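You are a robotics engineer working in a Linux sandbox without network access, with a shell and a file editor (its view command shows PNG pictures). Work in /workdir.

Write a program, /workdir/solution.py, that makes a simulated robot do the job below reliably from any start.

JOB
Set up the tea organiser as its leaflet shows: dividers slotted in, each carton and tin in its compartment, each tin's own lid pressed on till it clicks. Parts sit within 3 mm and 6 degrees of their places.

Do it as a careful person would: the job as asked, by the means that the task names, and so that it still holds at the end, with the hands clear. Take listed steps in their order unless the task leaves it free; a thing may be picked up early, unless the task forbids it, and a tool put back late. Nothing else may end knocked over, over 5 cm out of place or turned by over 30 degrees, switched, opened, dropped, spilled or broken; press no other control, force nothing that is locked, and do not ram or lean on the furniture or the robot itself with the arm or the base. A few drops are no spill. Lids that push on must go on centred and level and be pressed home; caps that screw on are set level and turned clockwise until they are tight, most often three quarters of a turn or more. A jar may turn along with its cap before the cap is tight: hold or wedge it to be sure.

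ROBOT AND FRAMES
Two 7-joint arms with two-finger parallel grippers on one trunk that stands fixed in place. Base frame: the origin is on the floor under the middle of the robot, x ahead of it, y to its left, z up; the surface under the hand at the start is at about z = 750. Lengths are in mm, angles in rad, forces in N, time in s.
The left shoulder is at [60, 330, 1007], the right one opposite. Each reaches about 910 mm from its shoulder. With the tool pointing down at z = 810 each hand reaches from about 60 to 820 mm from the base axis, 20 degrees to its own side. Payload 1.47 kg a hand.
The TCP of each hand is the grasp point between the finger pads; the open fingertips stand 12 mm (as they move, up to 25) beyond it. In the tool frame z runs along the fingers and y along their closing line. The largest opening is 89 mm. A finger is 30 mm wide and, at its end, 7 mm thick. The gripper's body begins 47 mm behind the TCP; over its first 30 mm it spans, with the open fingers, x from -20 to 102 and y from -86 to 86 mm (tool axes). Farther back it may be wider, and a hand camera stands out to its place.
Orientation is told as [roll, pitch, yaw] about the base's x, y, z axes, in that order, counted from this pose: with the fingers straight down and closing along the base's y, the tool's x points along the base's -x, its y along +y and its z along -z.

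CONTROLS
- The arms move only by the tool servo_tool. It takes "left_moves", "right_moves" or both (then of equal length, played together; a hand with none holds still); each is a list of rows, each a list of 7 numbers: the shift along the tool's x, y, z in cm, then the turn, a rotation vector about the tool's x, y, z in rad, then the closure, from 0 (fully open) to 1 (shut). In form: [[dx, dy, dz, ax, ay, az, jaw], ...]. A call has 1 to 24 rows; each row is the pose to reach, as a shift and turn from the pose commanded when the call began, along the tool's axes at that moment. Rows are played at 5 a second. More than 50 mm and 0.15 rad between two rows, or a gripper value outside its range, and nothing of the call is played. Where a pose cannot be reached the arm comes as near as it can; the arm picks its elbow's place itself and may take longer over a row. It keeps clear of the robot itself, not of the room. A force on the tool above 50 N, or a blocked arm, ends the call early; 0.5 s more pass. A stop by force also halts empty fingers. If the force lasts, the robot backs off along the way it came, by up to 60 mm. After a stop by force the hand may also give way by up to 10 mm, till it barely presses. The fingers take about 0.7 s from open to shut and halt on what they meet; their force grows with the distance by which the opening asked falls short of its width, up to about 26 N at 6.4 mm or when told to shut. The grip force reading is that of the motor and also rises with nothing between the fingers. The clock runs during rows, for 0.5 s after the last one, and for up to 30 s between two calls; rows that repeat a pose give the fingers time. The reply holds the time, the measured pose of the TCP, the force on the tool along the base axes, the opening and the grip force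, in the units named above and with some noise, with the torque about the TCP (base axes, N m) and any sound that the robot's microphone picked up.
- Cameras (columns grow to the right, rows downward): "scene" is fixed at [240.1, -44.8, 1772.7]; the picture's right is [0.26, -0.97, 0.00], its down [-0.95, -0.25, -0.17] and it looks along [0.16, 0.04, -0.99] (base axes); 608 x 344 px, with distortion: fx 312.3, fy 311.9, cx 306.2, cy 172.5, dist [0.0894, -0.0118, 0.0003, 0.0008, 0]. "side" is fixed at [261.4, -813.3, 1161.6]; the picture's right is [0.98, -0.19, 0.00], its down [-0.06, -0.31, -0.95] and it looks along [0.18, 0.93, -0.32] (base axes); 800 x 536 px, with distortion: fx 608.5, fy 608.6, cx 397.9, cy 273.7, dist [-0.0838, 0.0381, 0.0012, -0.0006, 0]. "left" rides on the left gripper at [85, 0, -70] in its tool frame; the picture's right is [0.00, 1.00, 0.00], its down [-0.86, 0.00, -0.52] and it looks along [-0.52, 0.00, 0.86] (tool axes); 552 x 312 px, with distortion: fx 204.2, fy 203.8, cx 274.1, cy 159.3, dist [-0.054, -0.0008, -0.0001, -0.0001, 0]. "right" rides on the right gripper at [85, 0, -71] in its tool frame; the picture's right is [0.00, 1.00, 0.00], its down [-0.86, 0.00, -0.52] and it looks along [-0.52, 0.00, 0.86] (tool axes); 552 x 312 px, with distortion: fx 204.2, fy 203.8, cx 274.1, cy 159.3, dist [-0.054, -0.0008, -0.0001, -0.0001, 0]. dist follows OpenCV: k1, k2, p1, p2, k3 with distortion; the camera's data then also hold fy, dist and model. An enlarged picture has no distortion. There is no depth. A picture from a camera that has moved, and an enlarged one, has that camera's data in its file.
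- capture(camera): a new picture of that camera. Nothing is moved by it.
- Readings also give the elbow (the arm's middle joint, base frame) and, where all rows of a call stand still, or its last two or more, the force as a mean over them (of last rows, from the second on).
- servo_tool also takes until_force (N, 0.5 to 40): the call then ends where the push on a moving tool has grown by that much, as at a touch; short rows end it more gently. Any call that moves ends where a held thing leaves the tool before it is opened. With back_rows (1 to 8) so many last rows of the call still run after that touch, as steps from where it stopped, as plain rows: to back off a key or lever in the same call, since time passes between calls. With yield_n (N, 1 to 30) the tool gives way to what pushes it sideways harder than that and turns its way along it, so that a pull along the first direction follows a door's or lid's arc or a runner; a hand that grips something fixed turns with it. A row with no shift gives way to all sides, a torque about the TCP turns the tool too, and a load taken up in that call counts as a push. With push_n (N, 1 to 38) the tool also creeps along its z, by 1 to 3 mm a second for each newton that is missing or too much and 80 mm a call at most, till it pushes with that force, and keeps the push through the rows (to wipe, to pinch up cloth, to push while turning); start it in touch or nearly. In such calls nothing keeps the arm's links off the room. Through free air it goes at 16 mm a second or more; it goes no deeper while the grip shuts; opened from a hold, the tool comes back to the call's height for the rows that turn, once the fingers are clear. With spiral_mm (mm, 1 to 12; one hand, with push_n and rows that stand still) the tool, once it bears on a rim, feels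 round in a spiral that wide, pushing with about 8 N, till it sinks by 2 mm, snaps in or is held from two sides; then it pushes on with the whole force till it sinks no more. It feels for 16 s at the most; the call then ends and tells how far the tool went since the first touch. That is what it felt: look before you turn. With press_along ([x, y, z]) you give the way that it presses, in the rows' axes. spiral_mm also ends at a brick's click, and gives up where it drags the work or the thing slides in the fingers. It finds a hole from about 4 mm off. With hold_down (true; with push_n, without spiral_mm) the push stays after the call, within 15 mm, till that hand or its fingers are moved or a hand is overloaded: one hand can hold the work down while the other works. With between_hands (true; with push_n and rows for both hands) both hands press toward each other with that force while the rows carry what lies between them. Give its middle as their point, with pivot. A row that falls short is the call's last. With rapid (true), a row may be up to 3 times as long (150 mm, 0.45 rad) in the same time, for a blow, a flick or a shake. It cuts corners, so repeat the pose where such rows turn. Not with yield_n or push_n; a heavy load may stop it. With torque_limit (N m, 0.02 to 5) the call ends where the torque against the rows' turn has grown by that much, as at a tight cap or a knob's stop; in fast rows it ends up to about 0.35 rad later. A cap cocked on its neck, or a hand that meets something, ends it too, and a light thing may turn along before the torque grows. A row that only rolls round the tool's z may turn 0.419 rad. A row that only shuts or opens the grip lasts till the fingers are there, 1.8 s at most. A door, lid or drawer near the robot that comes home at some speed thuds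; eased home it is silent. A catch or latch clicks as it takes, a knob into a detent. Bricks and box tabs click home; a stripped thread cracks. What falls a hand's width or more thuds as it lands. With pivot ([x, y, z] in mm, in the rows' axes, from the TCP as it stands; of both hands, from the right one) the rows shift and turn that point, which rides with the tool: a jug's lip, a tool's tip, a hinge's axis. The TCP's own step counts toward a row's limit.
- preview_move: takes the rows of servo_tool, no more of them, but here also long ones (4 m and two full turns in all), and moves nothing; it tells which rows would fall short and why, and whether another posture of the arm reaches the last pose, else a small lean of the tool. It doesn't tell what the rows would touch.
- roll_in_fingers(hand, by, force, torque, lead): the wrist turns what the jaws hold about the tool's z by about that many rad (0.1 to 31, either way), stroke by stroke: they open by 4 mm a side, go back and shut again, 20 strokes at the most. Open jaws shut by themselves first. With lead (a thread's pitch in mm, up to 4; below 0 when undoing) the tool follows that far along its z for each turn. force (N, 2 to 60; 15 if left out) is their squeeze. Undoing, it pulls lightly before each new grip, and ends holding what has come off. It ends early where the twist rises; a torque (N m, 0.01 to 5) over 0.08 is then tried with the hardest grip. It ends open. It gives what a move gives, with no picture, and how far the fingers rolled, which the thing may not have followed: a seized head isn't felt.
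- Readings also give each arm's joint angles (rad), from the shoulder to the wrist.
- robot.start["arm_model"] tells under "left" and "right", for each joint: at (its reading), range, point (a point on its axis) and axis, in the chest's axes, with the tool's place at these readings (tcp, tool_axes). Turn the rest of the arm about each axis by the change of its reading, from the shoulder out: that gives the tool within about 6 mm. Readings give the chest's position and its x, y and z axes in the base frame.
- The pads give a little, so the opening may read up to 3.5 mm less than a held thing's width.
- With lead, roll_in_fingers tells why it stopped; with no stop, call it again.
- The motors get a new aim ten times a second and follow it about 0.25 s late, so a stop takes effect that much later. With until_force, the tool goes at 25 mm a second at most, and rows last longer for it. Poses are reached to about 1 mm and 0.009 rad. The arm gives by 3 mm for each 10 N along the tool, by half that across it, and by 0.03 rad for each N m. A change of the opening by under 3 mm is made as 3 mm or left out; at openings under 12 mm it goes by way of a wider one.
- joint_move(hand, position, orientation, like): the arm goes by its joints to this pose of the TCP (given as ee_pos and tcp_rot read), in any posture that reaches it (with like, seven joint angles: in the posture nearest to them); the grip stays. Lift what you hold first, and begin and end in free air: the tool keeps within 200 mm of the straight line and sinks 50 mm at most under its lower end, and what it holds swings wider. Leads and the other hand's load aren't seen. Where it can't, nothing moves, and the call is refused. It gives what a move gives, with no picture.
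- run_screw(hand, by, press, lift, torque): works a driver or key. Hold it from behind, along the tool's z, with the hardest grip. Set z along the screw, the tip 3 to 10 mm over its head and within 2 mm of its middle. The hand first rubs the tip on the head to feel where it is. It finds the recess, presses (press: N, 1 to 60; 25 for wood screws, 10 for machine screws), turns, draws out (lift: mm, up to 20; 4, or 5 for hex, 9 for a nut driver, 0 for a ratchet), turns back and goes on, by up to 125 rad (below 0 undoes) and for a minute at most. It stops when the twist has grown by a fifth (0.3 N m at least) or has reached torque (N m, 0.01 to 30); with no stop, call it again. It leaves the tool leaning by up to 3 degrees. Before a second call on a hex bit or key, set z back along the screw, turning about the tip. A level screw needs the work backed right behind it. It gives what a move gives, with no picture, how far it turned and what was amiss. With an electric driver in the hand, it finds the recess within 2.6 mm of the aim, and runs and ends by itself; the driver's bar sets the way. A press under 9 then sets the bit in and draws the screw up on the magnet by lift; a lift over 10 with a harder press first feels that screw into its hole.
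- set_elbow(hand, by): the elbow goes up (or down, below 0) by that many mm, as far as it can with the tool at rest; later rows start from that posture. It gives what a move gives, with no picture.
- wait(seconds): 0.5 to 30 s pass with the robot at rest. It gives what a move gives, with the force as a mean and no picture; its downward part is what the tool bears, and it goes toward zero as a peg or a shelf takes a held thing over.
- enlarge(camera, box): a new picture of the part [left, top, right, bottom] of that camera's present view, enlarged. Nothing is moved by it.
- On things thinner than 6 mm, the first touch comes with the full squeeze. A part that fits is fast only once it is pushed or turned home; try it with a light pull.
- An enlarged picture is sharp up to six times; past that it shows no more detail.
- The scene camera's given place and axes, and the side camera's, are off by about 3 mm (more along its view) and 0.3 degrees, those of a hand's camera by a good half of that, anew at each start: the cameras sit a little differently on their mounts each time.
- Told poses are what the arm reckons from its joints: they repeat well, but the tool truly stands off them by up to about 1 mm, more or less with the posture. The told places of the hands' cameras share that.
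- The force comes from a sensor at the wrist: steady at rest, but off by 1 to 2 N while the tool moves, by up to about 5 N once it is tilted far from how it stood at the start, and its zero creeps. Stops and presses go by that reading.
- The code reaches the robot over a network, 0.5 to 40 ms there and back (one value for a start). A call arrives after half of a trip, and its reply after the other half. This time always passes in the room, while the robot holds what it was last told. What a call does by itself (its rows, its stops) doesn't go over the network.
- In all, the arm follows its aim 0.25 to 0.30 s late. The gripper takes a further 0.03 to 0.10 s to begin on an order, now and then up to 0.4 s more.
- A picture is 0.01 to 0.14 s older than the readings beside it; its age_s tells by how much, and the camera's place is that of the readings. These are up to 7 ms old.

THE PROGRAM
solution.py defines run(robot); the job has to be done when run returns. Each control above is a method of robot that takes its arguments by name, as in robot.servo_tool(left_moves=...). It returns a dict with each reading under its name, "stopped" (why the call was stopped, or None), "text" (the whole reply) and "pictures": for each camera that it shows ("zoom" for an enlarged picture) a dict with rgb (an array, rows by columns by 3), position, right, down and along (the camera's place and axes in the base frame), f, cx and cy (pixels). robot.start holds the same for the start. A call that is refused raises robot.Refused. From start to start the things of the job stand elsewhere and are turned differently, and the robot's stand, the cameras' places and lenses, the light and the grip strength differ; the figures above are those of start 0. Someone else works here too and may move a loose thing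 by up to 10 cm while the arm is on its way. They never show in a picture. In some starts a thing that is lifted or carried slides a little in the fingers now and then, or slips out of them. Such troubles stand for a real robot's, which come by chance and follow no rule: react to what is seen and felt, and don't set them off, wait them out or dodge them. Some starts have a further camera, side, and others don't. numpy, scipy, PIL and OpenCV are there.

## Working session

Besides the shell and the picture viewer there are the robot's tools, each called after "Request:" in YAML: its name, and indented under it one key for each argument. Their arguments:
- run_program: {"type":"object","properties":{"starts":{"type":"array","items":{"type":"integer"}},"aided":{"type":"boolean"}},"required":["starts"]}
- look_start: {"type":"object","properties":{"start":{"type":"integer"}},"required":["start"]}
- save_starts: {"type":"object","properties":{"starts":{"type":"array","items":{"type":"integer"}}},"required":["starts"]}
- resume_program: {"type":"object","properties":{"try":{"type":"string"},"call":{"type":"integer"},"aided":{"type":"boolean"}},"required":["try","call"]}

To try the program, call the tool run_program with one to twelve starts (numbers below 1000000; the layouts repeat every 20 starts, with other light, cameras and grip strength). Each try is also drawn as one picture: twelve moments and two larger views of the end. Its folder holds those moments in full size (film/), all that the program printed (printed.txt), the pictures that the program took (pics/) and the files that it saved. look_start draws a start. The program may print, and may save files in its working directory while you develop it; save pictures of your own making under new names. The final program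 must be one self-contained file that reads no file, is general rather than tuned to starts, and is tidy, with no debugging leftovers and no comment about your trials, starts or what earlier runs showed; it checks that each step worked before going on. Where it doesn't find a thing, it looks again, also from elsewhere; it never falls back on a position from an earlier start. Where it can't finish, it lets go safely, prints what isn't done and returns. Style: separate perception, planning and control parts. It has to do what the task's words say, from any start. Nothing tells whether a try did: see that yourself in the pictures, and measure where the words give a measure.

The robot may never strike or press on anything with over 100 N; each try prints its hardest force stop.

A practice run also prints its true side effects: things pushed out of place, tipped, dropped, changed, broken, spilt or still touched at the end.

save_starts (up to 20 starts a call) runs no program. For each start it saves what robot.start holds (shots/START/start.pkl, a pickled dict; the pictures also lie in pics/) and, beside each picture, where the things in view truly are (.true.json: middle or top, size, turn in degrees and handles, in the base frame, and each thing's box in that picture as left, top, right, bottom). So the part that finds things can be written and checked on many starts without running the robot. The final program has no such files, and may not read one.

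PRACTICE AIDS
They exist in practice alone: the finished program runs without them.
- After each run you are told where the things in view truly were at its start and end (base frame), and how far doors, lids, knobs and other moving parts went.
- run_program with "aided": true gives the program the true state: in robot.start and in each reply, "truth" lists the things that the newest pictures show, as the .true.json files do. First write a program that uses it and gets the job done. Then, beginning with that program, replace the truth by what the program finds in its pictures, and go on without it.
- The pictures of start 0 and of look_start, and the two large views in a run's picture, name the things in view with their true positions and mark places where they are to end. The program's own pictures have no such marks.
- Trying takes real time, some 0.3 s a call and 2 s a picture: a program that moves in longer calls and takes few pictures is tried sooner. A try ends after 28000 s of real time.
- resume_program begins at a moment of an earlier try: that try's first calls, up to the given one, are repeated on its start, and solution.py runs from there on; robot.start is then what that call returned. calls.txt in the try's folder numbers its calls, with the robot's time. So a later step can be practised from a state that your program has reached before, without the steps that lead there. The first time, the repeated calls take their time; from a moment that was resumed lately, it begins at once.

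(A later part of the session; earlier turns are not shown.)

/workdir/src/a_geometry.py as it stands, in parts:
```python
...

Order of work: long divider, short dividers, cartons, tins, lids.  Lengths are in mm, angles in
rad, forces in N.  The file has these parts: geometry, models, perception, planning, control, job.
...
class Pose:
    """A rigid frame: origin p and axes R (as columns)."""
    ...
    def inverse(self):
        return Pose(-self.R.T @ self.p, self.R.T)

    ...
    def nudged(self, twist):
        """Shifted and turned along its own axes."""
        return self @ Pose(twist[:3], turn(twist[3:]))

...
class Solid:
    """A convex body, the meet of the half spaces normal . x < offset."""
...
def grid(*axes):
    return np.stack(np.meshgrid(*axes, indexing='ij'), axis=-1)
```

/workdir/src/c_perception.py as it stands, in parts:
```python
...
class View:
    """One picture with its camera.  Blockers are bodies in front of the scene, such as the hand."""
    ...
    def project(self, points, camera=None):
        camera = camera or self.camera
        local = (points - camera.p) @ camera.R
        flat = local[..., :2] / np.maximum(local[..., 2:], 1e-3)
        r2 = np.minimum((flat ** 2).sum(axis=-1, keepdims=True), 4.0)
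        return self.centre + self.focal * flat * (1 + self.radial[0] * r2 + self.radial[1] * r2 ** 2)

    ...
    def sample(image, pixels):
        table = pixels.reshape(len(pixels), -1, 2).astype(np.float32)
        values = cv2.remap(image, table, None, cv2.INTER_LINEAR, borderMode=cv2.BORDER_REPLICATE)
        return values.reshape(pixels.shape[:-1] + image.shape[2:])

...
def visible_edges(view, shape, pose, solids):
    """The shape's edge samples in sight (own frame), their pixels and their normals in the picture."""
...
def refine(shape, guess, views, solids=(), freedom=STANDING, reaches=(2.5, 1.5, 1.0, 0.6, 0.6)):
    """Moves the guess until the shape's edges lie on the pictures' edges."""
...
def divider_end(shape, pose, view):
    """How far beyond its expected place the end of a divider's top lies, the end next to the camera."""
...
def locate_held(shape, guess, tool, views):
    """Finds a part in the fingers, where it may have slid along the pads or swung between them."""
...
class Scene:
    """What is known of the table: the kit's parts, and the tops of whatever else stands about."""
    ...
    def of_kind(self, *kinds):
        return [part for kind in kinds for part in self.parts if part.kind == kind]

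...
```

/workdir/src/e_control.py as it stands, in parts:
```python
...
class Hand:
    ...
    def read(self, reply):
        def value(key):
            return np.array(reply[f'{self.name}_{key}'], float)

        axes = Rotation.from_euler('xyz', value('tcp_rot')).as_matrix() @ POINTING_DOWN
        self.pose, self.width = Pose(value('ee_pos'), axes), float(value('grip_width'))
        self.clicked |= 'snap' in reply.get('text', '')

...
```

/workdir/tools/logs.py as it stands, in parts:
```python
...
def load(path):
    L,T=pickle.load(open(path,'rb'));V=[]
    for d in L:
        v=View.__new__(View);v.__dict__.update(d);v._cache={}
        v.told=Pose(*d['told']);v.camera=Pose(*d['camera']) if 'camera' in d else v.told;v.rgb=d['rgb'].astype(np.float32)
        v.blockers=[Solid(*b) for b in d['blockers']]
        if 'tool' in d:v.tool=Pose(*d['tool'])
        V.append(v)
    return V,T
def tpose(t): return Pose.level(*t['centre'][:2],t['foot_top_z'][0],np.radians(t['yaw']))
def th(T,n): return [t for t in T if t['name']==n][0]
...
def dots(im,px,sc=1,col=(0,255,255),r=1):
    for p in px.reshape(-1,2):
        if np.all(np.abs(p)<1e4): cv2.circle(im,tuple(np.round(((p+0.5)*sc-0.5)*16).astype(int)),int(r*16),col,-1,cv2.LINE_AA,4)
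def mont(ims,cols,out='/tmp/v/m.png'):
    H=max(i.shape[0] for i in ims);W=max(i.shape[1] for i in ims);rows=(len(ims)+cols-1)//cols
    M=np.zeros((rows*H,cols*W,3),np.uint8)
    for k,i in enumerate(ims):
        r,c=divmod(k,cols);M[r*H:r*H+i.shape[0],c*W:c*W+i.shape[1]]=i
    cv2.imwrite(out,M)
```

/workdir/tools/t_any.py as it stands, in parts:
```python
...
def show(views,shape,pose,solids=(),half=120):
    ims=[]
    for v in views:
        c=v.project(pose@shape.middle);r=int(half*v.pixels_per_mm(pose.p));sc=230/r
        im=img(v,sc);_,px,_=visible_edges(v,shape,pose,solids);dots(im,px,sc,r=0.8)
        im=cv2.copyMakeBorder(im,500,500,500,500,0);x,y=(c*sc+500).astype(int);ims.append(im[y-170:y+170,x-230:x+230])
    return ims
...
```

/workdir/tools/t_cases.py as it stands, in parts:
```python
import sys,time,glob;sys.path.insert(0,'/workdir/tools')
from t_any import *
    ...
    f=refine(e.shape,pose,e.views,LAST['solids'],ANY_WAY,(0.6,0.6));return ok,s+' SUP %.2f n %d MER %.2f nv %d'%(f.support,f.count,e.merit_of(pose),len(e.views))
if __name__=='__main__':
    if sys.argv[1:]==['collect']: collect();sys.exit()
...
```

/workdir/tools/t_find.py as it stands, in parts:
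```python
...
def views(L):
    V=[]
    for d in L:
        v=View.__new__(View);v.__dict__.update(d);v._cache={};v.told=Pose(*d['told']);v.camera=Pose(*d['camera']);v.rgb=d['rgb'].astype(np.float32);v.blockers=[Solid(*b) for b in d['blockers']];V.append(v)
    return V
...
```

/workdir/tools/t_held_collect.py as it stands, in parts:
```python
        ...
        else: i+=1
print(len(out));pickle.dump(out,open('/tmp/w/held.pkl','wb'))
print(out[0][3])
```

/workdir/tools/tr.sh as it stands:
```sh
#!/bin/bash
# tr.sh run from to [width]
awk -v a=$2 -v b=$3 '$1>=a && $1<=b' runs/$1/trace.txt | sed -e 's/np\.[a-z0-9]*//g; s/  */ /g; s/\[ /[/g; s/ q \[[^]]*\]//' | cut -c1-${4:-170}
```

```bash
cd /workdir && cat > tools/t_held.py <<'EOF'
import sys,pickle
sys.path.insert(0,'tools')
from logs import *
def mk(d):
    v=View.__new__(View);v.__dict__.update(d);v._cache={}
    v.told=Pose(*d['told']);v.camera=Pose(*d['camera']);v.rgb=d['rgb'].astype(np.float32)
    v.blockers=[Solid(*b) for b in d['blockers']];v.tool=Pose(*d['tool']);return v
S=Scene();shapes={'long divider':S.of_kind('divider')[0].shape,'short divider':S.of_kind('divider')[1].shape}
def cases():
    for run,a,b,t in pickle.load(open('/tmp/w/held.pkl','rb')):
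        vs=[mk(a),mk(b)];sh=shapes[t['name']];tool=vs[0].tool
        yield run,vs,sh,tool,tool@Pose(*a['load']),t
def report(fn,show=lambda r:False):
    rows=[]
    for run,vs,sh,tool,guess,t in cases():
        fit=fn(sh,guess,tool,vs)
        c=fit.pose@sh.middle;e=c-t['centre'];ax=tool.R[:,0]
        near=fit.pose.R[:,0]*np.sign(fit.pose.R[:,0]@ax);pitch=-np.degrees(near[2])
        tt=np.degrees((t['foot_top_z'][1]-t['foot_top_z'][0]-36)/sh.size[0])
        r=(e@ax,e[2],pitch,tt,t['tilt'],fit.support,sh.size[0]);rows.append(r)
        if show(r): print(run,vs[1].call,t['name'][:5],'ex %.1f ez %.1f pitch %.1f true %.1f (%d) s %.2f'%r[:6])
    R=np.array(rows)
    for L in (196,131):
        m=(R[:,6]==L)&(R[:,4]==0)
        print(L,'level n',m.sum(),'mean',R[m,:6].mean(0).round(2),'sd',R[m,:6].std(0).round(2),'max',abs(R[m,:3]).max(0).round(1))
    return R
if __name__=='__main__':
    report(locate_held,lambda r:r[4]>=2 or abs(r[0])>2 or abs(r[1])>2 or abs(abs(r[2])-r[3])>1.2)
EOF
time python3 tools/t_held.py | tail -50
```

```text
022_start15 61 long  ex 2.4 ez -0.1 pitch 0.1 true 0.0 (0) s 0.97
023_start12 85 short ex 0.9 ez 2.6 pitch 0.0 true 3.1 (3) s 0.85
023_start12 89 short ex 0.7 ez 2.8 pitch 0.0 true 3.1 (3) s 0.82
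023_start12 101 short ex 0.4 ez 2.6 pitch 0.1 true 3.1 (3) s 0.85
023_start12 105 short ex 0.4 ez 2.5 pitch 0.2 true 3.5 (3) s 0.64
023_start18 92 short ex -2.3 ez -1.1 pitch -0.0 true 0.0 (0) s 0.50
023_start18 119 short ex -2.4 ez -2.1 pitch 0.1 true 0.0 (0) s 1.00
023_start18 123 short ex -2.5 ez -2.1 pitch 0.1 true 0.0 (0) s 1.00
023_start9 59 long  ex 2.1 ez -1.4 pitch -0.1 true 0.3 (0) s 0.75
023_start9 134 short ex -0.3 ez 2.0 pitch -0.0 true 3.5 (3) s 0.68
023_start9 139 short ex 0.3 ez 1.5 pitch -0.0 true 3.1 (3) s 0.69
023_start9 148 short ex -0.5 ez 1.9 pitch 0.4 true 3.5 (3) s 0.65
023_start9 152 short ex -0.4 ez 1.3 pitch 0.4 true 3.5 (3) s 0.65
024_start0 93 long  ex 0.8 ez 3.0 pitch 0.1 true 1.2 (1) s 0.88
024_start0 97 long  ex 0.7 ez 2.7 pitch 0.1 true 1.2 (1) s 1.00
024_start0 110 long  ex 0.7 ez 2.5 pitch -0.3 true 1.2 (1) s 1.00
024_start0 114 long  ex 0.7 ez 2.9 pitch -0.3 true 1.2 (1) s 1.00
024_start0 249 short ex 1.2 ez 1.7 pitch 0.1 true 2.6 (3) s 0.69
024_start0 253 short ex 1.0 ez 1.1 pitch 0.1 true 2.2 (2) s 0.72
024_start2 108 long  ex 2.5 ez -0.4 pitch -0.1 true 0.0 (0) s 0.74
024_start2 113 long  ex 2.6 ez -0.2 pitch -0.1 true 0.0 (0) s 0.91
024_start2 128 long  ex 3.3 ez -4.3 pitch -0.3 true 9.9 (10) s 0.76
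024_start2 132 long  ex 3.7 ez -3.7 pitch -0.5 true 9.9 (10) s 0.82
027_start0 115 short ex 1.1 ez 2.2 pitch -0.3 true 2.6 (3) s 0.67
027_start0 120 short ex 0.8 ez 2.9 pitch 0.1 true 2.6 (3) s 0.83
027_start0 127 short ex 1.5 ez 2.3 pitch 0.3 true 3.1 (3) s 0.83
027_start0 132 short ex 1.7 ez 3.2 pitch 0.3 true 3.1 (3) s 0.83
027_start1 90 short ex 0.4 ez 1.3 pitch 0.1 true 1.7 (2) s 0.89
027_start1 94 short ex 0.1 ez 1.4 pitch 0.2 true 1.7 (2) s 0.89
028_start23 125 short ex -0.9 ez -0.4 pitch 0.1 true 0.4 (2) s 1.00
028_start23 129 short ex -0.7 ez -0.2 pitch 0.1 true 0.4 (2) s 1.00
028_start30 141 short ex -0.1 ez 4.5 pitch 0.7 true 2.2 (2) s 0.66
028_start30 146 short ex 0.1 ez 4.5 pitch 0.7 true 1.7 (2) s 0.66
030_start30 137 short ex -0.2 ez 2.6 pitch 0.4 true 0.9 (1) s 0.51
030_start30 141 short ex -0.4 ez 2.8 pitch 0.4 true 0.9 (1) s 0.82
033_start35 64 long  ex -6.2 ez -0.5 pitch 0.0 true 0.0 (0) s 0.66
033_start42 118 short ex 1.0 ez 3.2 pitch -0.1 true 3.1 (3) s 0.67
033_start42 122 short ex 0.7 ez 3.1 pitch -0.1 true 3.1 (3) s 0.64
033_start42 130 short ex 0.2 ez 3.3 pitch 0.5 true 3.9 (4) s 0.69
196 level n 100 mean [ 0.28 -0.13  0.    0.11  0.    0.92] sd [0.94 0.46 0.12 0.15 0.   0.12] max [6.2 1.5 0.3]
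131 level n 184 mean [-0.05 -0.06  0.01  0.1   0.    0.93] sd [0.6  0.46 0.13 0.18 0.   0.14] max [2.5 2.1 0.3]
real	0m6.932s
user	0m6.389s
sys	0m0.419s
```

```bash
cd /workdir && cat > /tmp/w/h1.py <<'EOF'
import sys
sys.path.insert(0,'/workdir/tools')
from t_held import *
FREE=np.array([3,1,3,1e-4,0.05,0.02])
def f1(shape,guess,tool,views):
    load=tool.inverse()@guess;fits=[]
    for drop,swing in product((0,3),(0,-0.045)):
        pose=tool.nudged([0,0,drop,0,swing,0])@load
        start=pose@Pose((divider_end(shape,pose,views[-1]),0,0))
        fits.append(refine(shape,start,views,freedom=FREE,reaches=(1.0,0.6,0.4,0.4,0.3)))
    return max(fits,key=lambda f:f.support)
report(f1,lambda r:r[4]>=2 or abs(r[0])>2 or abs(r[1])>2 or abs(abs(r[2])-r[3])>1.2)
EOF
time python3 /tmp/w/h1.py | tail -70
```

```text
029_start22 61 long  ex 0.5 ez -4.3 pitch -1.7 true 0.0 (0) s 1.00
029_start22 90 short ex -1.0 ez -1.6 pitch 3.7 true 0.0 (0) s 0.98
029_start22 95 short ex -1.6 ez -1.0 pitch 3.2 true 0.0 (0) s 1.00
029_start31 58 long  ex 0.4 ez -2.1 pitch 1.8 true 0.3 (0) s 0.98
029_start31 119 short ex 0.3 ez -0.2 pitch 1.4 true 0.0 (0) s 1.00
029_start37 93 short ex -0.1 ez -1.6 pitch 1.7 true 0.4 (0) s 1.00
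029_start37 97 short ex 0.2 ez -1.8 pitch 1.7 true 0.0 (0) s 1.00
029_start37 123 short ex -0.6 ez -1.2 pitch 1.5 true 0.0 (0) s 1.00
029_start47 92 short ex 1.5 ez -1.6 pitch -1.3 true 0.0 (0) s 0.97
030_start24 61 long  ex 0.1 ez -2.8 pitch -0.3 true 0.0 (0) s 0.98
030_start24 85 short ex -0.3 ez -1.7 pitch 1.4 true 0.0 (0) s 1.00
030_start24 119 short ex -0.4 ez -1.2 pitch 1.3 true 0.0 (0) s 1.00
030_start25 56 long  ex 1.1 ez -2.5 pitch -1.4 true 0.0 (0) s 0.97
030_start25 113 short ex -0.7 ez -2.0 pitch 1.5 true 0.0 (0) s 1.00
030_start25 117 short ex -0.5 ez -2.4 pitch 1.9 true 0.0 (0) s 0.95
030_start28 57 long  ex 1.0 ez -1.9 pitch 4.5 true 0.0 (0) s 0.70
030_start28 62 long  ex -0.2 ez -2.3 pitch 3.1 true 0.0 (0) s 0.83
030_start29 56 long  ex 0.2 ez -2.4 pitch -1.4 true 0.3 (0) s 0.81
030_start29 60 long  ex -0.1 ez -3.9 pitch -0.4 true 0.3 (0) s 0.90
030_start29 87 short ex -0.7 ez -3.4 pitch 2.0 true 0.4 (0) s 1.00
030_start29 91 short ex 0.1 ez -1.8 pitch 1.2 true 0.0 (0) s 1.00
030_start29 113 short ex -0.4 ez -2.1 pitch 2.0 true 0.0 (0) s 1.00
030_start30 119 short ex -1.5 ez -0.9 pitch 2.6 true 0.0 (0) s 0.56
030_start30 141 short ex -0.6 ez 3.5 pitch 1.1 true 0.9 (1) s 1.00
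030_start30 171 short ex 0.1 ez -0.9 pitch 1.4 true 0.0 (0) s 0.78
030_start32 97 short ex -0.4 ez -1.4 pitch 1.3 true 0.0 (0) s 0.97
030_start32 121 short ex -0.4 ez -1.7 pitch 1.4 true 0.0 (0) s 1.00
032_start25 111 short ex -1.3 ez -1.7 pitch 1.7 true 0.0 (0) s 0.98
032_start28 60 long  ex -0.5 ez -2.4 pitch 3.0 true 0.0 (0) s 0.84
032_start34 126 short ex 0.4 ez 0.7 pitch 2.4 true 0.4 (0) s 1.00
032_start35 102 short ex -0.4 ez -2.3 pitch 1.5 true 0.0 (0) s 1.00
032_start35 106 short ex -1.0 ez -1.8 pitch 1.3 true 0.0 (0) s 1.00
032_start36 97 short ex 0.2 ez -2.0 pitch 1.7 true 0.0 (0) s 1.00
032_start36 101 short ex 0.4 ez -2.0 pitch 1.5 true 0.4 (0) s 1.00
032_start36 127 short ex -0.1 ez -1.5 pitch 1.7 true 0.0 (0) s 1.00
032_start36 131 short ex 0.1 ez -1.4 pitch 1.7 true 0.0 (0) s 1.00
032_start38 56 long  ex 1.0 ez -3.7 pitch -1.2 true 0.0 (0) s 0.91
032_start38 61 long  ex 1.3 ez -3.5 pitch -1.4 true 0.0 (0) s 0.91
032_start38 91 short ex -1.0 ez -4.3 pitch 2.2 true 0.0 (1) s 1.00
032_start38 95 short ex -1.2 ez -2.1 pitch 2.9 true 0.4 (1) s 1.00
032_start38 121 short ex -0.5 ez -2.0 pitch 2.9 true 0.4 (1) s 1.00
032_start38 125 short ex -1.4 ez -4.0 pitch 2.1 true 0.4 (1) s 1.00
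033_start35 64 long  ex -4.5 ez -0.0 pitch 1.9 true 0.0 (0) s 0.65
033_start35 69 long  ex -0.4 ez -2.3 pitch 2.9 true 0.3 (0) s 0.86
033_start35 101 short ex -0.1 ez -1.0 pitch 1.6 true 0.0 (0) s 0.51
033_start35 105 short ex -0.1 ez -2.4 pitch 1.7 true 0.0 (0) s 1.00
033_start35 123 short ex -0.1 ez -1.0 pitch 1.3 true 0.0 (0) s 1.00
033_start39 98 short ex 0.0 ez 3.6 pitch -2.8 true 0.0 (0) s 0.90
033_start39 102 short ex -0.3 ez -1.7 pitch 1.4 true 0.0 (0) s 1.00
033_start39 123 short ex -0.1 ez -1.4 pitch 1.4 true 0.0 (0) s 1.00
033_start39 127 short ex 0.4 ez -1.0 pitch 1.3 true 0.0 (0) s 1.00
033_start40 65 long  ex 0.1 ez -2.3 pitch -1.2 true 0.0 (0) s 1.00
033_start40 69 long  ex -0.4 ez -2.3 pitch -1.3 true 0.0 (0) s 1.00
033_start40 102 short ex -0.4 ez -1.9 pitch 1.5 true 0.0 (0) s 1.00
033_start40 133 short ex -0.4 ez -1.0 pitch 1.3 true 0.0 (0) s 1.00
033_start41 98 short ex 0.3 ez -1.7 pitch 1.7 true 0.0 (0) s 1.00
033_start41 103 short ex -0.1 ez -2.1 pitch 1.7 true 0.0 (0) s 1.00
033_start41 128 short ex 0.4 ez -1.3 pitch 1.4 true 0.0 (0) s 1.00
033_start42 95 short ex -0.8 ez -1.4 pitch 1.3 true 0.0 (0) s 0.97
033_start42 118 short ex 0.3 ez 0.0 pitch 4.0 true 3.1 (3) s 1.00
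033_start42 122 short ex -0.0 ez 0.1 pitch 3.8 true 3.1 (3) s 1.00
033_start42 130 short ex -0.4 ez 0.5 pitch 4.2 true 3.9 (4) s 1.00
033_start43 64 long  ex 0.8 ez -1.3 pitch -1.2 true 0.0 (0) s 1.00
033_start43 68 long  ex -0.0 ez -1.1 pitch -1.4 true 0.0 (0) s 0.98
033_start43 95 short ex -0.4 ez -1.7 pitch 1.8 true 0.0 (0) s 0.94
033_start43 99 short ex -0.9 ez -1.6 pitch 1.5 true 0.0 (0) s 1.00
033_start43 119 short ex -0.6 ez 0.5 pitch 4.7 true 0.0 (0) s 0.90
033_start43 123 short ex -0.0 ez -1.7 pitch 1.6 true 0.0 (0) s 1.00
196 level n 100 mean [ 0.31 -0.78  0.23  0.11  0.    0.95] sd [0.82 2.26 1.39 0.15 0.   0.09] max [ 4.5 10.8  6.1]
131 level n 184 mean [-0.28 -1.09  1.2   0.1   0.    0.96] sd [0.62 1.02 0.84 0.18 0.   0.11] max [3.1 5.1 4.7]
real	0m22.688s
user	0m22.550s
sys	0m0.333s
```

```bash
cd /workdir && cat > /tmp/w/h2.py <<'EOF'
import sys
sys.path.insert(0,'/workdir/tools')
from t_held import *
want=[('033_start42',95),('033_start42',118),('033_start43',119),('033_start39',98),('030_start28',57),('032_start38',56)]
ims=[]
for run,vs,sh,tool,guess,t in cases():
    if (run,vs[1].call) in want:
        print(run,vs[1].call,[v.focal[0] for v in vs],vs[0].size)
        fit=locate_held(sh,guess,tool,vs)
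        for v in vs:
            im=img(v);pts,px,_=visible_edges(v,sh,fit.pose,());dots(im,px,r=1)
            cv2.putText(im,'%s %d'%(run,vs[1].call),(5,15),0,0.5,(0,0,255));ims.append(im)
mont(ims,4)
EOF
python3 /tmp/w/h2.py
```

```text
030_start28 57 [np.float64(1065.6), np.float64(517.3)] [552 315]
032_start38 56 [np.float64(1065.6), np.float64(532.3)] [552 315]
033_start39 98 [np.float64(1065.6), np.float64(522.8)] [552 315]
033_start42 95 [np.float64(1048.4), np.float64(546.1)] [552 315]
033_start42 118 [np.float64(1048.4), np.float64(546.1)] [552 315]
033_start43 119 [np.float64(1063.6), np.float64(526.6)] [552 315]
```

View /tmp/v/m.png

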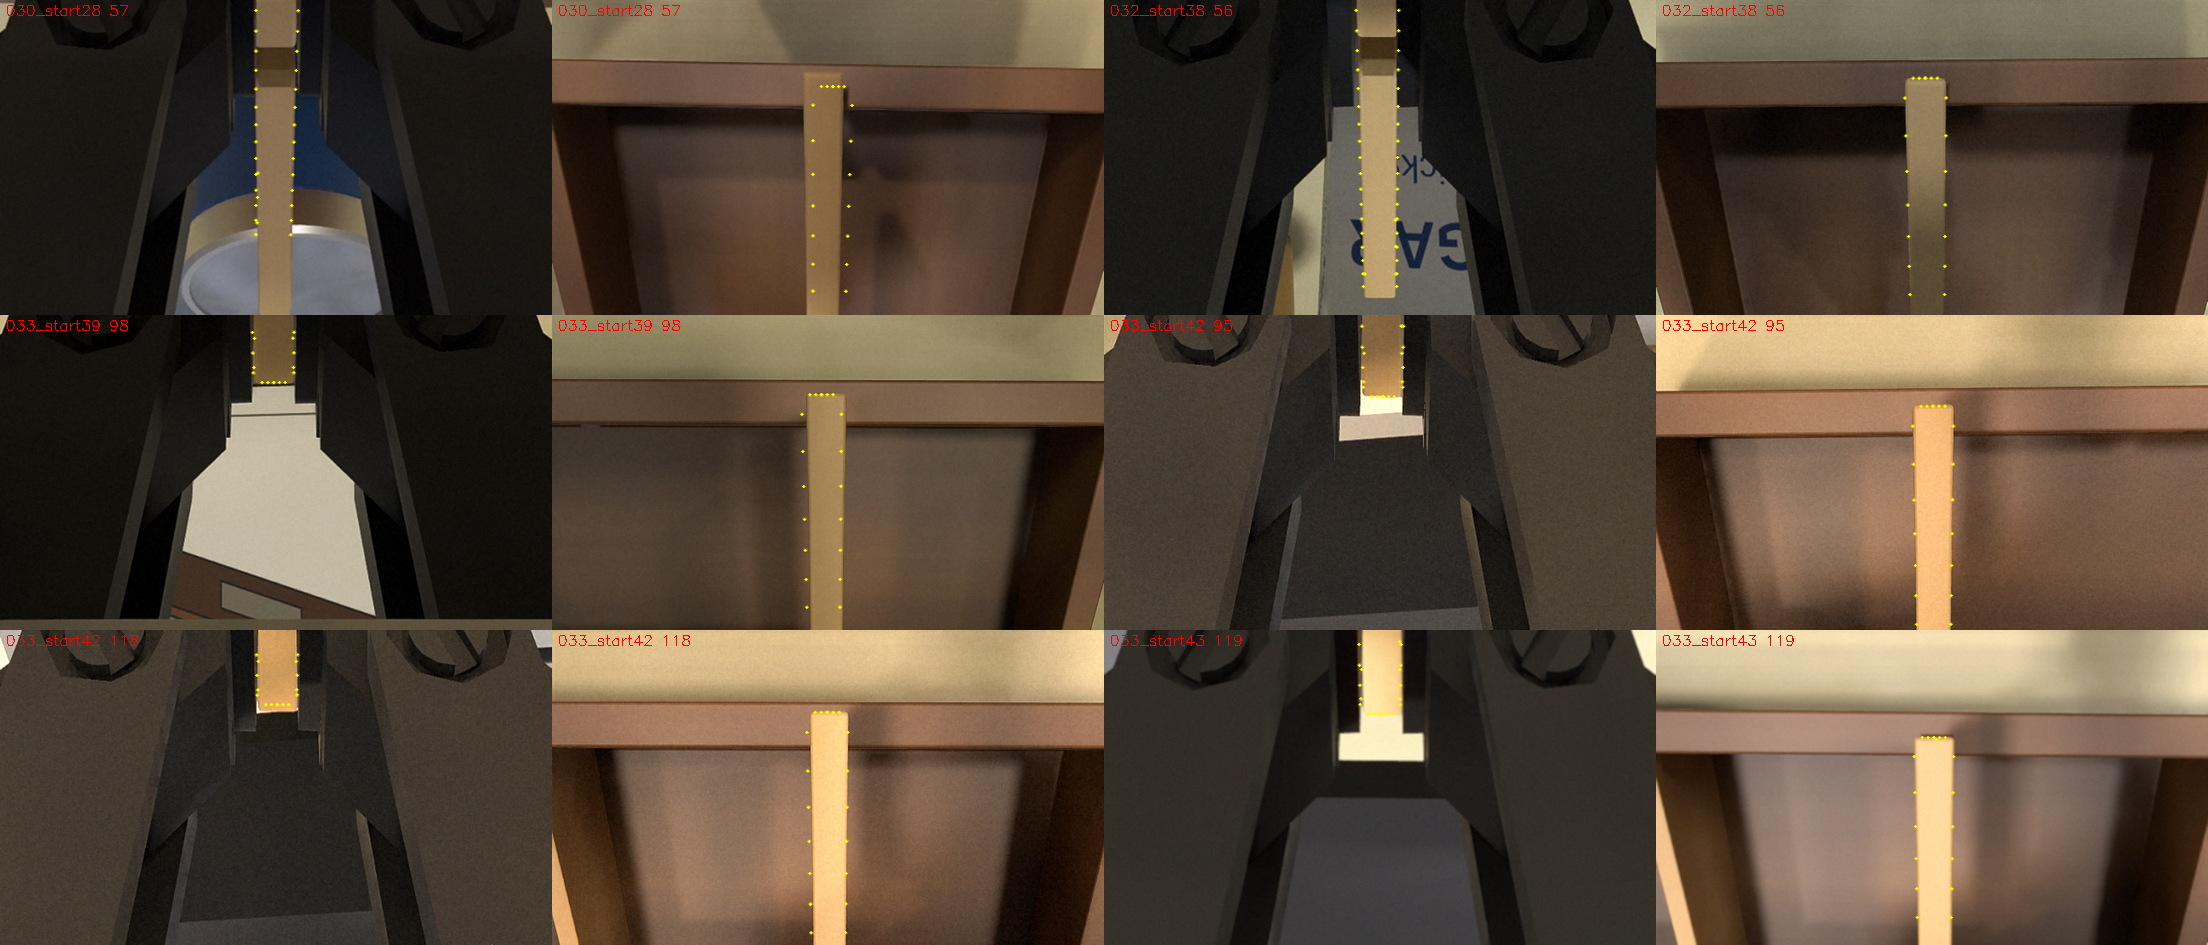

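```bash
cd /workdir && cat > /tmp/w/h3.py <<'EOF'
import sys
sys.path.insert(0,'/workdir/tools')
from t_held import *
def sides(shape,pose,view,xs):
    ys=np.arange(-6,6.001,0.025)
    strip=grid(xs,ys,[36.0])[:,:,0]
    vals=view.sample(view.rgb,view.project(pose@strip))
    prof=vals.mean(axis=0)
    return ys,prof
rows=[];plots=[]
for run,vs,sh,tool,guess,t in cases():
    v=vs[1];side=np.sign((guess.inverse()@v.camera.p)[0]);L=sh.size[0]
    ys,prof=sides(sh,guess,v,side*(L/2-np.arange(7,22,0.15)))
    out=[]
    for mode in ('lin','log','hue'):
        p=prof if mode=='lin' else np.log(prof+15)
        if mode=='hue': p=p-p.mean(axis=1,keepdims=True)
        ch=np.linalg.norm(ndimage.gaussian_filter1d(p,3,axis=0,order=1),axis=1)
        gap=ys[None]-ys[:,None]
        sc=np.sqrt(ch[:,None]*ch[None])*((gap>4.0)&(gap<5.5))
        i,j=np.unravel_index(sc.argmax(),sc.shape);out.append((ys[j]-ys[i]))
    c=guess@sh.middle;dz=c[2]-t['centre'][2];tt=(t['foot_top_z'][1]-t['foot_top_z'][0]-36)/L
    near=guess.R[:,0]*side
    dn=dz+(tt*L/2 if t['tilt']>=1 else 0)
    rows.append((*out,dn,t['tilt'],L,(ys[i]+ys[j])/2))
    if t['tilt']>=2: print(run,vs[1].call,np.round(out,2),'near drop %.1f'%dn,'est',((4.9/np.array(out)-1)*77).round(1))
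R=np.array(rows);m=R[:,4]==0
for k in range(3):
    w=R[m,k];print(k,np.percentile(w,[0,1,5,25,50,75,95,99,100]).round(2),'sd mm',(w.std()/5*77).round(2))
print(np.percentile(R[:,6],[0,1,5,50,95,99,100]))
EOF
python3 /tmp/w/h3.py
```

```text
023_start12 85 [4.45 4.48 4.93] near drop 6.1 est [ 7.8  7.3 -0.4]
023_start12 89 [4.48 4.5  4.93] near drop 6.3 est [ 7.3  6.8 -0.4]
023_start12 101 [4.45 4.48 4.9 ] near drop 6.1 est [ 7.8  7.3 -0. ]
023_start12 105 [4.48 4.5  4.93] near drop 6.5 est [ 7.3  6.8 -0.4]
023_start9 134 [4.45 4.48 4.95] near drop 6.0 est [ 7.8  7.3 -0.8]
023_start9 139 [4.48 4.55 5.  ] near drop 5.0 est [ 7.3  5.9 -1.5]
023_start9 148 [4.43 4.48 4.98] near drop 5.9 est [ 8.3  7.3 -1.2]
023_start9 152 [4.5  4.53 5.  ] near drop 5.3 est [ 6.8  6.4 -1.5]
024_start0 249 [4.58 4.6  5.03] near drop 4.7 est [ 5.5  5.  -1.9]
024_start0 253 [4.58 4.63 5.05] near drop 3.6 est [ 5.5  4.6 -2.3]
024_start2 128 [4.23 4.28 4.63] near drop 12.7 est [12.3 11.3  4.6]
024_start2 132 [4.25 4.3  4.48] near drop 13.3 est [11.8 10.7  7.3]
027_start0 115 [4.48 4.53 4.95] near drop 5.2 est [ 7.3  6.4 -0.8]
027_start0 120 [4.5  4.58 5.03] near drop 5.9 est [ 6.8  5.5 -1.9]
027_start0 127 [4.5  4.53 4.98] near drop 5.8 est [ 6.8  6.4 -1.2]
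027_start0 132 [4.5  4.58 4.98] near drop 6.7 est [ 6.8  5.5 -1.2]
027_start1 90 [4.55 4.58 4.98] near drop 3.3 est [ 5.9  5.5 -1.2]
027_start1 94 [4.58 4.6  5.03] near drop 3.4 est [ 5.5  5.  -1.9]
028_start23 125 [4.65 4.65 5.15] near drop 0.1 est [ 4.1  4.1 -3.7]
028_start23 129 [4.73 4.75 5.18] near drop 0.3 est [ 2.9  2.4 -4.1]
028_start30 141 [4.58 4.63 5.03] near drop 7.0 est [ 5.5  4.6 -1.9]
028_start30 146 [4.58 4.63 5.05] near drop 6.5 est [ 5.5  4.6 -2.3]
033_start42 118 [4.53 4.55 4.93] near drop 6.7 est [ 6.4  5.9 -0.4]
033_start42 122 [4.55 4.58 4.98] near drop 6.6 est [ 5.9  5.5 -1.2]
033_start42 130 [4.58 4.6  5.03] near drop 7.8 est [ 5.5  5.  -1.9]
0 [4.6  4.68 4.7  4.78 4.85 4.98 5.13 5.23 5.4 ] sd mm 2.1
1 [4.63 4.7  4.73 4.8  4.88 5.   5.18 5.28 5.45] sd mm 2.19
2 [4.78 4.86 4.98 5.18 5.23 5.3  5.45 5.48 5.48] sd mm 1.96
[-1.737 -1.394 -0.797  0.013  0.972  1.075  1.4  ]
```

```bash
cd /workdir && grep -n "lid" runs/033_start39/trace.txt | grep -v "sight\|watch" | cut -c1-150 | tail -32; python3 - <<'EOF'
import re
t=open('/workdir/runs/033_start39/trace.txt').read().split('\n')
for i,l in enumerate(t):
    if 'until_force\': 26' in l or 'until_force\': 33' in l:
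        for k in t[i-7:i+3]:
            if '  s ' in k: print(re.sub(r' +',' ',re.sub(r' q \[[^]]*\]','',k))[:260])
        print()
EOF
```

```text
40:44 t0 find green lid(685.1 -267.4 750.0|-0.0 t0.0) -> True
41:44 t0 hunt green lid(685.1 -267.4 750.0|-0.0 t0.0) -> None
42:44 t0 find red lid(697.2 -13.7 750.0|-0.1 t0.0) -> True
43:44 t0 hunt red lid(697.2 -13.7 750.0|-0.1 t0.0) -> None
44:44 t0 find blue lid(694.3 -139.6 750.0|0.0 t0.0) -> True
45:44 t0 hunt blue lid(694.3 -139.6 750.0|0.0 t0.0) -> None
469:297 t0 plan_move green lid(685.1 -267.4 750.0|-0.0 t0.0) -> plan R w55 gap 5.0 grip(0.0 0.0 24.7|157.5 t180.0) dir[ 0.  0. -1.]
471:298 t475 reach_for green lid(685.1 -267.4 750.0|-0.0 t0.0) -> right
481:304 t486 take right green lidNone -> None
485:307 t0    LOAD green lid change [ 0.4  0.3  0.2 -0.   0.   0. ] err [0.2 0.2 0.7] tilt 0 0.1
502:320 t513 press right green lid(535.1 -96.4 815.0|21.3 t0.0) -> None
505:322 t0 bring_home green lid(535.1 -96.4 815.0|21.3 t0.0) -> None
506:322 t0 plan_move red lid(697.2 -13.7 750.0|-0.1 t0.0) -> plan R w55 gap 2.3 grip(3.1 -0.0 27.6|180.0 t167.4) dir[ 0.22 -0.   -0.98]
508:323 t518 reach_for red lid(697.2 -13.7 750.0|-0.1 t0.0) -> right
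522:331 t531 take right red lidNone -> None
526:334 t0    LOAD red lid change [ 0.2 -0.3  0.1  0.   0.  -0. ] err [0.  0.9 0.8] tilt 0 0.1
546:349 t563 press right red lid(534.5 -31.3 815.0|141.1 t0.0) -> None
549:351 t0 bring_home red lid(535.7 -30.5 815.0|141.0 t0.0) -> None
550:351 t0 plan_move red lid(535.7 -30.5 815.0|141.0 t0.0) -> plan R w55 gap 2.3 grip(0.0 0.0 24.7|172.5 t180.0) dir[ 0.  0. -1.]
552:352 t566 reach_for red lid(535.7 -30.5 815.0|141.0 t0.0) -> right
562:358 t575 take right red lidNone -> None
565:360 t0    LOAD red lid change [-0.4  0.4  0.1  0.   0.  -0. ] err [-0.5  0.4  0. ] tilt 0 0.1
585:374 t0 bring_home red lid(533.8 -31.8 815.0|141.9 t0.0) -> None
586:374 t0 plan_move blue lid(694.3 -139.6 750.0|0.0 t0.0) -> plan R w55 gap 5.0 grip(0.0 0.0 24.7|180.0 t180.0) dir[ 0.  0. -1.]
588:375 t597 reach_for blue lid(694.3 -139.6 750.0|0.0 t0.0) -> right
598:381 t608 take right blue lidNone -> None
601:383 t0    LOAD blue lid change [ 0.3 -0.8  0.9  0.   0.  -0. ] err [ 1.2  0.3 -0. ] tilt 1 0.2
618:396 t634 press right blue lid(533.4 -162.1 815.0|36.5 t0.0) -> None
621:398 t0 bring_home blue lid(533.4 -162.0 815.0|36.5 t0.0) -> None
314 t504 s r 16 {'until_force': 3.0} [535.6, -96.2, 839.7] [-0.002, -0.002, 3.126] w 54.3 F [-0.4, -0.4, 0.0] [0.04, -0.06, 0.01] stopped in row 12 (right hand): the force on the tool changed by as much as was asked; the commanded pose now 
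315 t505 s r 2 [535.5, -96.2, 839.7] [-0.002, -0.002, 3.126] w 59.6 F [-0.4, -0.1, -0.5] [0.01, -0.06, 0.01] 
316 t506 s r 2 [535.3, -96.3, 863.2] [-0.002, 0.0, 3.126] w 59.6 F [-0.7, -0.2, -0.5] [0.01, -0.1, 0.01] 
317 t508 s r 2 [534.9, -96.4, 862.7] [-0.002, -0.002, 3.126] w 0.0 F [-0.5, -0.3, 0.0] [0.04, -0.07, 0.01] 
318 t508 s r 2 [534.9, -96.4, 862.7] [-0.002, -0.002, 3.126] w 0.0 F [-0.5, -0.4, -0.1] [0.05, -0.07, 0.01] 
319 t510 s r 6 {'until_force': 3.0} [534.5, -96.3, 851.8] [0.0, -0.002, 3.126] w 0.0 F [-0.2, -0.2, -0.5] [0.02, -0.02, 0.01] 
320 t513 s r 14 {'until_force': 26} [534.3, -97.2, 848.5] [-0.007, 0.005, 3.124] w 0.0 F [-0.7, -0.7, 1.3] [-0.01, -0.03, 0.02] stopped in row 12 (right hand): the force on the tool changed by as much as was asked; the commanded pose now heard: snap
321 t515 s r 4 [534.2, -96.1, 948.8] [0.002, 0.005, 3.124] w 0.0 F [-0.6, -0.3, -0.6] [0.04, -0.09, 0.01] 

343 t554 s r 15 {'until_force': 3.0} [532.5, -29.6, 843.7] [0.005, 0.22, -0.67] w 54.8 F [-0.6, -0.3, 0.2] [0.06, -0.1, -0.02] stopped in row 10 (right hand): the force on the tool changed by as much as was asked; the commanded pose now 
344 t555 s r 2 [532.4, -29.6, 843.7] [0.005, 0.22, -0.67] w 59.6 F [-0.7, -0.3, -0.4] [0.03, -0.1, 0.0] heard: snap
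345 t556 s r 2 [532.5, -29.6, 862.7] [0.005, 0.218, -0.67] w 59.6 F [-0.6, -0.2, -0.5] [0.03, -0.08, -0.01] 
346 t557 s r 2 [532.5, -29.6, 862.5] [0.005, 0.22, -0.67] w 0.0 F [-0.8, -0.3, -0.6] [0.04, -0.11, -0.01] 
347 t558 s r 3 [534.8, -31.1, 862.9] [0.0, 0.002, -0.67] w 0.0 F [-0.4, -0.1, -0.3] [0.01, -0.07, 0.0] 
348 t560 s r 6 {'until_force': 3.0} [534.2, -31.3, 852.1] [0.0, 0.002, -0.67] w 0.0 F [-0.8, -0.4, -0.5] [0.03, -0.12, 0.01] 
349 t563 s r 14 {'until_force': 26} [534.2, -31.4, 849.9] [0.007, -0.003, -0.67] w 0.0 F [-1.2, -0.8, 2.1] [0.03, -0.07, 0.01] stopped in row 11 (right hand): the force on the tool changed by as much as was asked; the commanded pose now 
350 t564 s r 4 [533.8, -31.4, 949.0] [-0.003, 0.0, -0.67] w 0.0 F [-0.9, -0.3, -0.7] [0.03, -0.14, 0.0] 

390 t624 s r 16 {'until_force': 3.0} [534.1, -161.9, 840.2] [-0.003, -0.003, -2.501] w 54.8 F [-0.6, -0.1, 0.1] [0.03, -0.09, 0.01] stopped in row 11 (right hand): the force on the tool changed by as much as was asked; the commanded pose now 
391 t626 s r 2 [534.1, -161.9, 840.2] [-0.003, -0.003, -2.501] w 59.6 F [-0.6, -0.5, -0.2] [0.05, -0.1, 0.01] 
392 t627 s r 2 [533.9, -162.0, 863.1] [-0.003, -0.003, -2.501] w 59.6 F [-0.4, -0.8, -0.5] [0.1, -0.06, 0.01] 
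393 t628 s r 2 [533.8, -162.0, 862.9] [-0.003, -0.003, -2.501] w 0.0 F [-0.4, -0.4, -0.8] [0.04, -0.07, 0.01] 
394 t629 s r 2 [532.8, -161.6, 862.9] [0.002, 0.001, -2.501] w 0.0 F [-0.4, -0.5, -0.5] [0.05, -0.06, 0.01] 
395 t631 s r 6 {'until_force': 3.0} [533.2, -161.6, 852.0] [0.002, 0.001, -2.501] w 0.0 F [-0.7, -0.4, -0.5] [0.05, -0.11, 0.01] 
396 t634 s r 14 {'until_force': 26} [532.0, -162.8, 848.6] [0.004, 0.007, -2.501] w 0.0 F [-1.7, -0.9, 2.5] [0.01, -0.02, 0.01] stopped in row 11 (right hand): the force on the tool changed by as much as was asked; the commanded pose now heard: snap
397 t635 s r 4 [533.0, -162.1, 948.3] [-0.002, 0.0, -2.501] w 0.0 F [-0.5, -0.5, -0.8] [0.06, -0.07, 0.0] 
```

```bash
cd /workdir && tools/tr.sh 033_start43 322 375 300 | grep -v "misfit\| j [lr] " | cut -c1-260 | head -50; python3 - <<'EOF'
import pickle
t=pickle.load(open('/workdir/runs/033_start43/texts.pkl','rb'))
for k in (329,):
    print(k,t[k][:1500])
EOF
```

```text
322 t0 sight green lid(420.5 7.2 815.0|22.4 t0.0) -> True
322 t0 watch left green lid(420.5 7.2 815.0|22.4 t0.0) -> 
323 t538 s l 1 {'until_force': 4.0} [420.6, 6.8, 839.8] [0.0, -0.004, 3.138] w 59.7 F [0.4, -0.1, 0.1] [0.01, 0.06, 0.0] 
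324 t540 s l 2 [420.9, 6.9, 840.3] [0.0, -0.004, 3.14] w 54.7 F [0.3, -0.1, 0.3] [0.03, 0.04, -0.01] 
324 t540 take left green lidNone -> None
325 t542 s l 8 [418.8, 6.1, 912.7] [0.0, -0.004, -3.126] w 54.7 F [-0.1, 0.1, -0.5] [-0.01, -0.01, 0.0] 
326 t0 locate_held -> fit(417.2 5.8 885.7|23.5 t1.3) s0.97 n118
326 t0 LOAD green lid change [-1.7 -0.1 -2.2 0.7 1.1 -0. ] err [-0.7 -0.2 -0.8] tilt 0 1.3
327 t0 sight organiser(451.1 6.8 750.0|-89.0 t0.0) -> True
328 t0 sight organiser(451.1 6.9 750.0|-89.0 t0.0) -> True
329 t544 s l 3 [418.9, 5.9, 911.0] [0.0, -0.004, -3.126] w 24.8 F [0.0, -0.5, -0.2] [0.08, -0.01, 0.0] stopped in row 3 (left hand): the held thing left the tool; the commanded pose is now the measured one 
329 t544 put left SETBACK it slipped out of the fingers
329 t544 bring_home green lidNone SETBACK it slipped out of the fingers
329 t544 MOVE FAILED green lid it slipped out of the fingers
330 t546 s l 2 [418.9, 5.8, 910.9] [0.0, -0.004, -3.126] w 59.2 F [-0.3, -0.6, -0.1] [0.08, -0.05, 0.0] 
331 t547 s l 2 [418.7, 5.9, 948.9] [0.0, -0.004, -3.126] w 59.2 F [-0.1, -0.2, 0.5] [0.04, -0.01, -0.01] 
331 t547 let_go left -> None
332 t548 s l 2 [418.8, 6.0, 948.8] [0.0, -0.004, -3.126] w 88.7 F [0.0, -0.4, 0.4] [0.06, 0.0, 0.0] 
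338 t0 look_around left -> 
338 t0 sight organiser(451.4 6.9 750.0|-89.0 t0.0) -> True
338 t0 REFIND green lid(417.3 5.6 884.0|23.5 t1.3) False in None 7s err [0.4 -1.4 70.5] true [417.0, 7.0, 819.0] -20.0 0
349 t0 sight organiser(451.2 6.7 750.0|-88.9 t0.0) -> True
349 t0 REFIND green lid(417.3 5.6 884.0|23.5 t1.3) False in None 17s err [0.4 -1.4 70.5] true [417.0, 7.0, 819.0] -20.0 0
349 t0 look_for green lid(417.3 5.6 884.0|23.5 t1.3) SETBACK it was not found
349 t0 MOVE FAILED green lid it was not found
350 t609 s l 2 [275.4, 110.1, 1060.1] [0.0, 0.0, 0.002] w 88.7 F [0.0, -0.2, 0.0] [0.04, -0.01, 0.02] 
356 t0 look_around left -> 
356 t0 sight organiser(451.5 6.7 750.0|-89.0 t0.0) -> True
356 t0 REFIND green lid(417.3 5.6 884.0|23.5 t1.3) False in None 6s err [0.4 -1.4 70.5] true [417.0, 7.0, 819.0] -20.0 0
367 t0 sight organiser(451.2 6.6 750.0|-88.9 t0.0) -> True
367 t0 REFIND green lid(417.3 5.6 884.0|23.5 t1.3) False in None 16s err [0.4 -1.4 70.5] true [417.0, 7.0, 819.0] -20.0 0
367 t0 look_for green lid(417.3 5.6 884.0|23.5 t1.3) SETBACK it was not found
367 t0 MOVE FAILED green lid it was not found
368 t667 s l 2 [275.0, 110.4, 1060.3] [-0.002, 0.002, 0.003] w 88.7 F [-0.1, -0.5, 0.1] [0.07, -0.01, 0.01] 
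374 t0 look_around left -> 
374 t0 sight organiser(451.2 6.9 750.0|-89.0 t0.0) -> True
374 t0 REFIND green lid(417.3 5.6 884.0|23.5 t1.3) False in None 6s err [0.4 -1.4 70.5] true [417.0, 7.0, 819.0] -20.0 0
329 clock: 544.1
left_ee_pos: [418.9, 5.9, 911.0]
left_tcp_rot: [0.0, -0.004, -3.126]
left_contact_force: [0.0, -0.5, -0.2]
left_moment: [0.08, -0.01, 0.0]
left_grip_width: 24.8
left_grip_force: 2.8
left_joint angles: [-0.436, 0.311, 1.248, 2.066, -0.347, 1.005, 1.005]
left_elbow: [177.2, 328.9, 1281.1]
right_ee_pos: [340.9, -469.8, 1060.2]
right_tcp_rot: [0.005, 0.002, 1.936]
right_contact_force: [0.1, 0.5, -0.5]
right_moment: [-0.06, 0.02, 0.02]
right_grip_width: 0.0
right_grip_force: 22.4
right_joint angles: [-0.628, -0.569, 0.126, 2.286, 0.065, 1.422, 0.675]
right_elbow: [-27.9, -258.0, 1281.8]
left joints allow a turn about the tool's z of: [4.538, -2.094]
chest position: [0.2, 0.1, 1007.1]
chest axes: [[1.0, 0.0, 0.0], [0.0, 1.0, 0.0], [0.0, 0.0, 1.0]]
stopped in row 3 (left hand): the held thing left the tool; the commanded pose is now the measured one
```

```bash
cd /workdir && cat tools/t_cases.py
```

```text
import sys,time,glob;sys.path.insert(0,'/workdir/tools')
from t_any import *
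def truth_of(T,part,near):
    w=part.name.split();ts=[t for t in T or [] if (part.kind=='divider' and ' '.join(w[-2:]) in t['name']) or (part.kind!='divider' and w[0] in t['name'] and t['name'].endswith(w[-1]))]
    return min(ts,key=lambda t:np.linalg.norm(t['centre']-near)) if ts else None
def collect():
    out=[]
    for f in sorted(glob.glob('/workdir/runs/*/cases.pkl')):
        cs=pickle.load(open(f,'rb'))
        if not cs: continue
        L,_=pickle.load(open(f.replace('cases','log'),'rb'))
        for c in cs:
            if c['part'] in('organiser','stand') or not c['truth']: continue
            c['views']=[d for d in L if d['call'] in c['calls'] and d['tag'] in('look_around','overview')];c['id']=f.split('/')[-2]+':%d'%max(c['calls']);out.append(c)
    pickle.dump(out,open('/tmp/cases.pkl','wb'));print(len(out))
def build(c):
    S=Scene();V=[]
    for p in S.parts: p.pose=c['poses'][p.name] and Pose(*c['poses'][p.name])
    by={p.name:p for p in S.parts}
    for p in S.parts: p.holder=by.get(c['holders'][p.name])
    S.table=Solid(*c['table']);S.clutter=c['clutter']
    for d in c['views']:
        v=View.__new__(View);v.__dict__.update(d);v._cache={};v.told=Pose(*d['told']);v.camera=Pose(*d['camera']);v.rgb=d['rgb'].astype(np.float32);v.blockers=[Solid(*b) for b in d['blockers']];V.append(v)
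    return S,by[c['part']],V
def solve(c):
    S,p,V=build(c);t0=time.time()
    pose=search_any_way(p,V,c['area'],S,[p.pose,p.home.pose@p.place]);pose=pose and pose.pose
    m=(pose or p.pose)@p.shape.middle;t=truth_of(c['truth'],p,m)
    inside=t and ((np.array(t['centre'][:2])>c['area'][0]-15)&(np.array(t['centre'][:2])<c['area'][1]+15)).all()
    if pose is None: return pose,not inside,'%s %s NONE inside=%s'%(c['id'],p.name,inside)
    if t is None: return pose,False,'%s %s no truth, found %s'%(c['id'],p.name,m.round(0))
    e=m-t['centre'];tilt=np.degrees(np.arccos(np.clip(pose.R[2,2],-1,1)))
    return pose,np.linalg.norm(e)<2.5 and abs(tilt-t['tilt'])<4,'%s %s err %s tilt %.0f/%d top %.0f yaw %d %.0fs'%(c['id'],p.name,e.round(1),tilt,t['tilt'],np.degrees(np.arctan2(pose.R[1,2],pose.R[0,2])),t['yaw'],time.time()-t0)
def cases(*keys): return [c for c in pickle.load(open('/tmp/cases.pkl','rb')) if not keys or any(k in c['id']+' '+c['part'] for k in keys)]
import c_perception as CP
LAST={}
_ei=CP.Evidence.__init__
def ei(s,*a): _ei(s,*a);LAST['e']=s;LAST['solids']=a[3].solids(a[0])
CP.Evidence.__init__=ei
def one(c):
    pose,ok,s=solve(c);e=LAST['e']
    if pose is None: return ok,s
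    f=refine(e.shape,pose,e.views,LAST['solids'],ANY_WAY,(0.6,0.6));return ok,s+' SUP %.2f n %d MER %.2f nv %d'%(f.support,f.count,e.merit_of(pose),len(e.views))
if __name__=='__main__':
    if sys.argv[1:]==['collect']: collect();sys.exit()
    from multiprocessing import Pool
    allp='-a' in sys.argv;cs=cases(*[a for a in sys.argv[1:] if a!='-a']);R=Pool(2).map(one,cs,1)
    for ok,s in R:
        if allp or not ok: print('  ' if ok else 'XX',s)
    print(sum(ok for ok,_ in R),'of',len(R))
```

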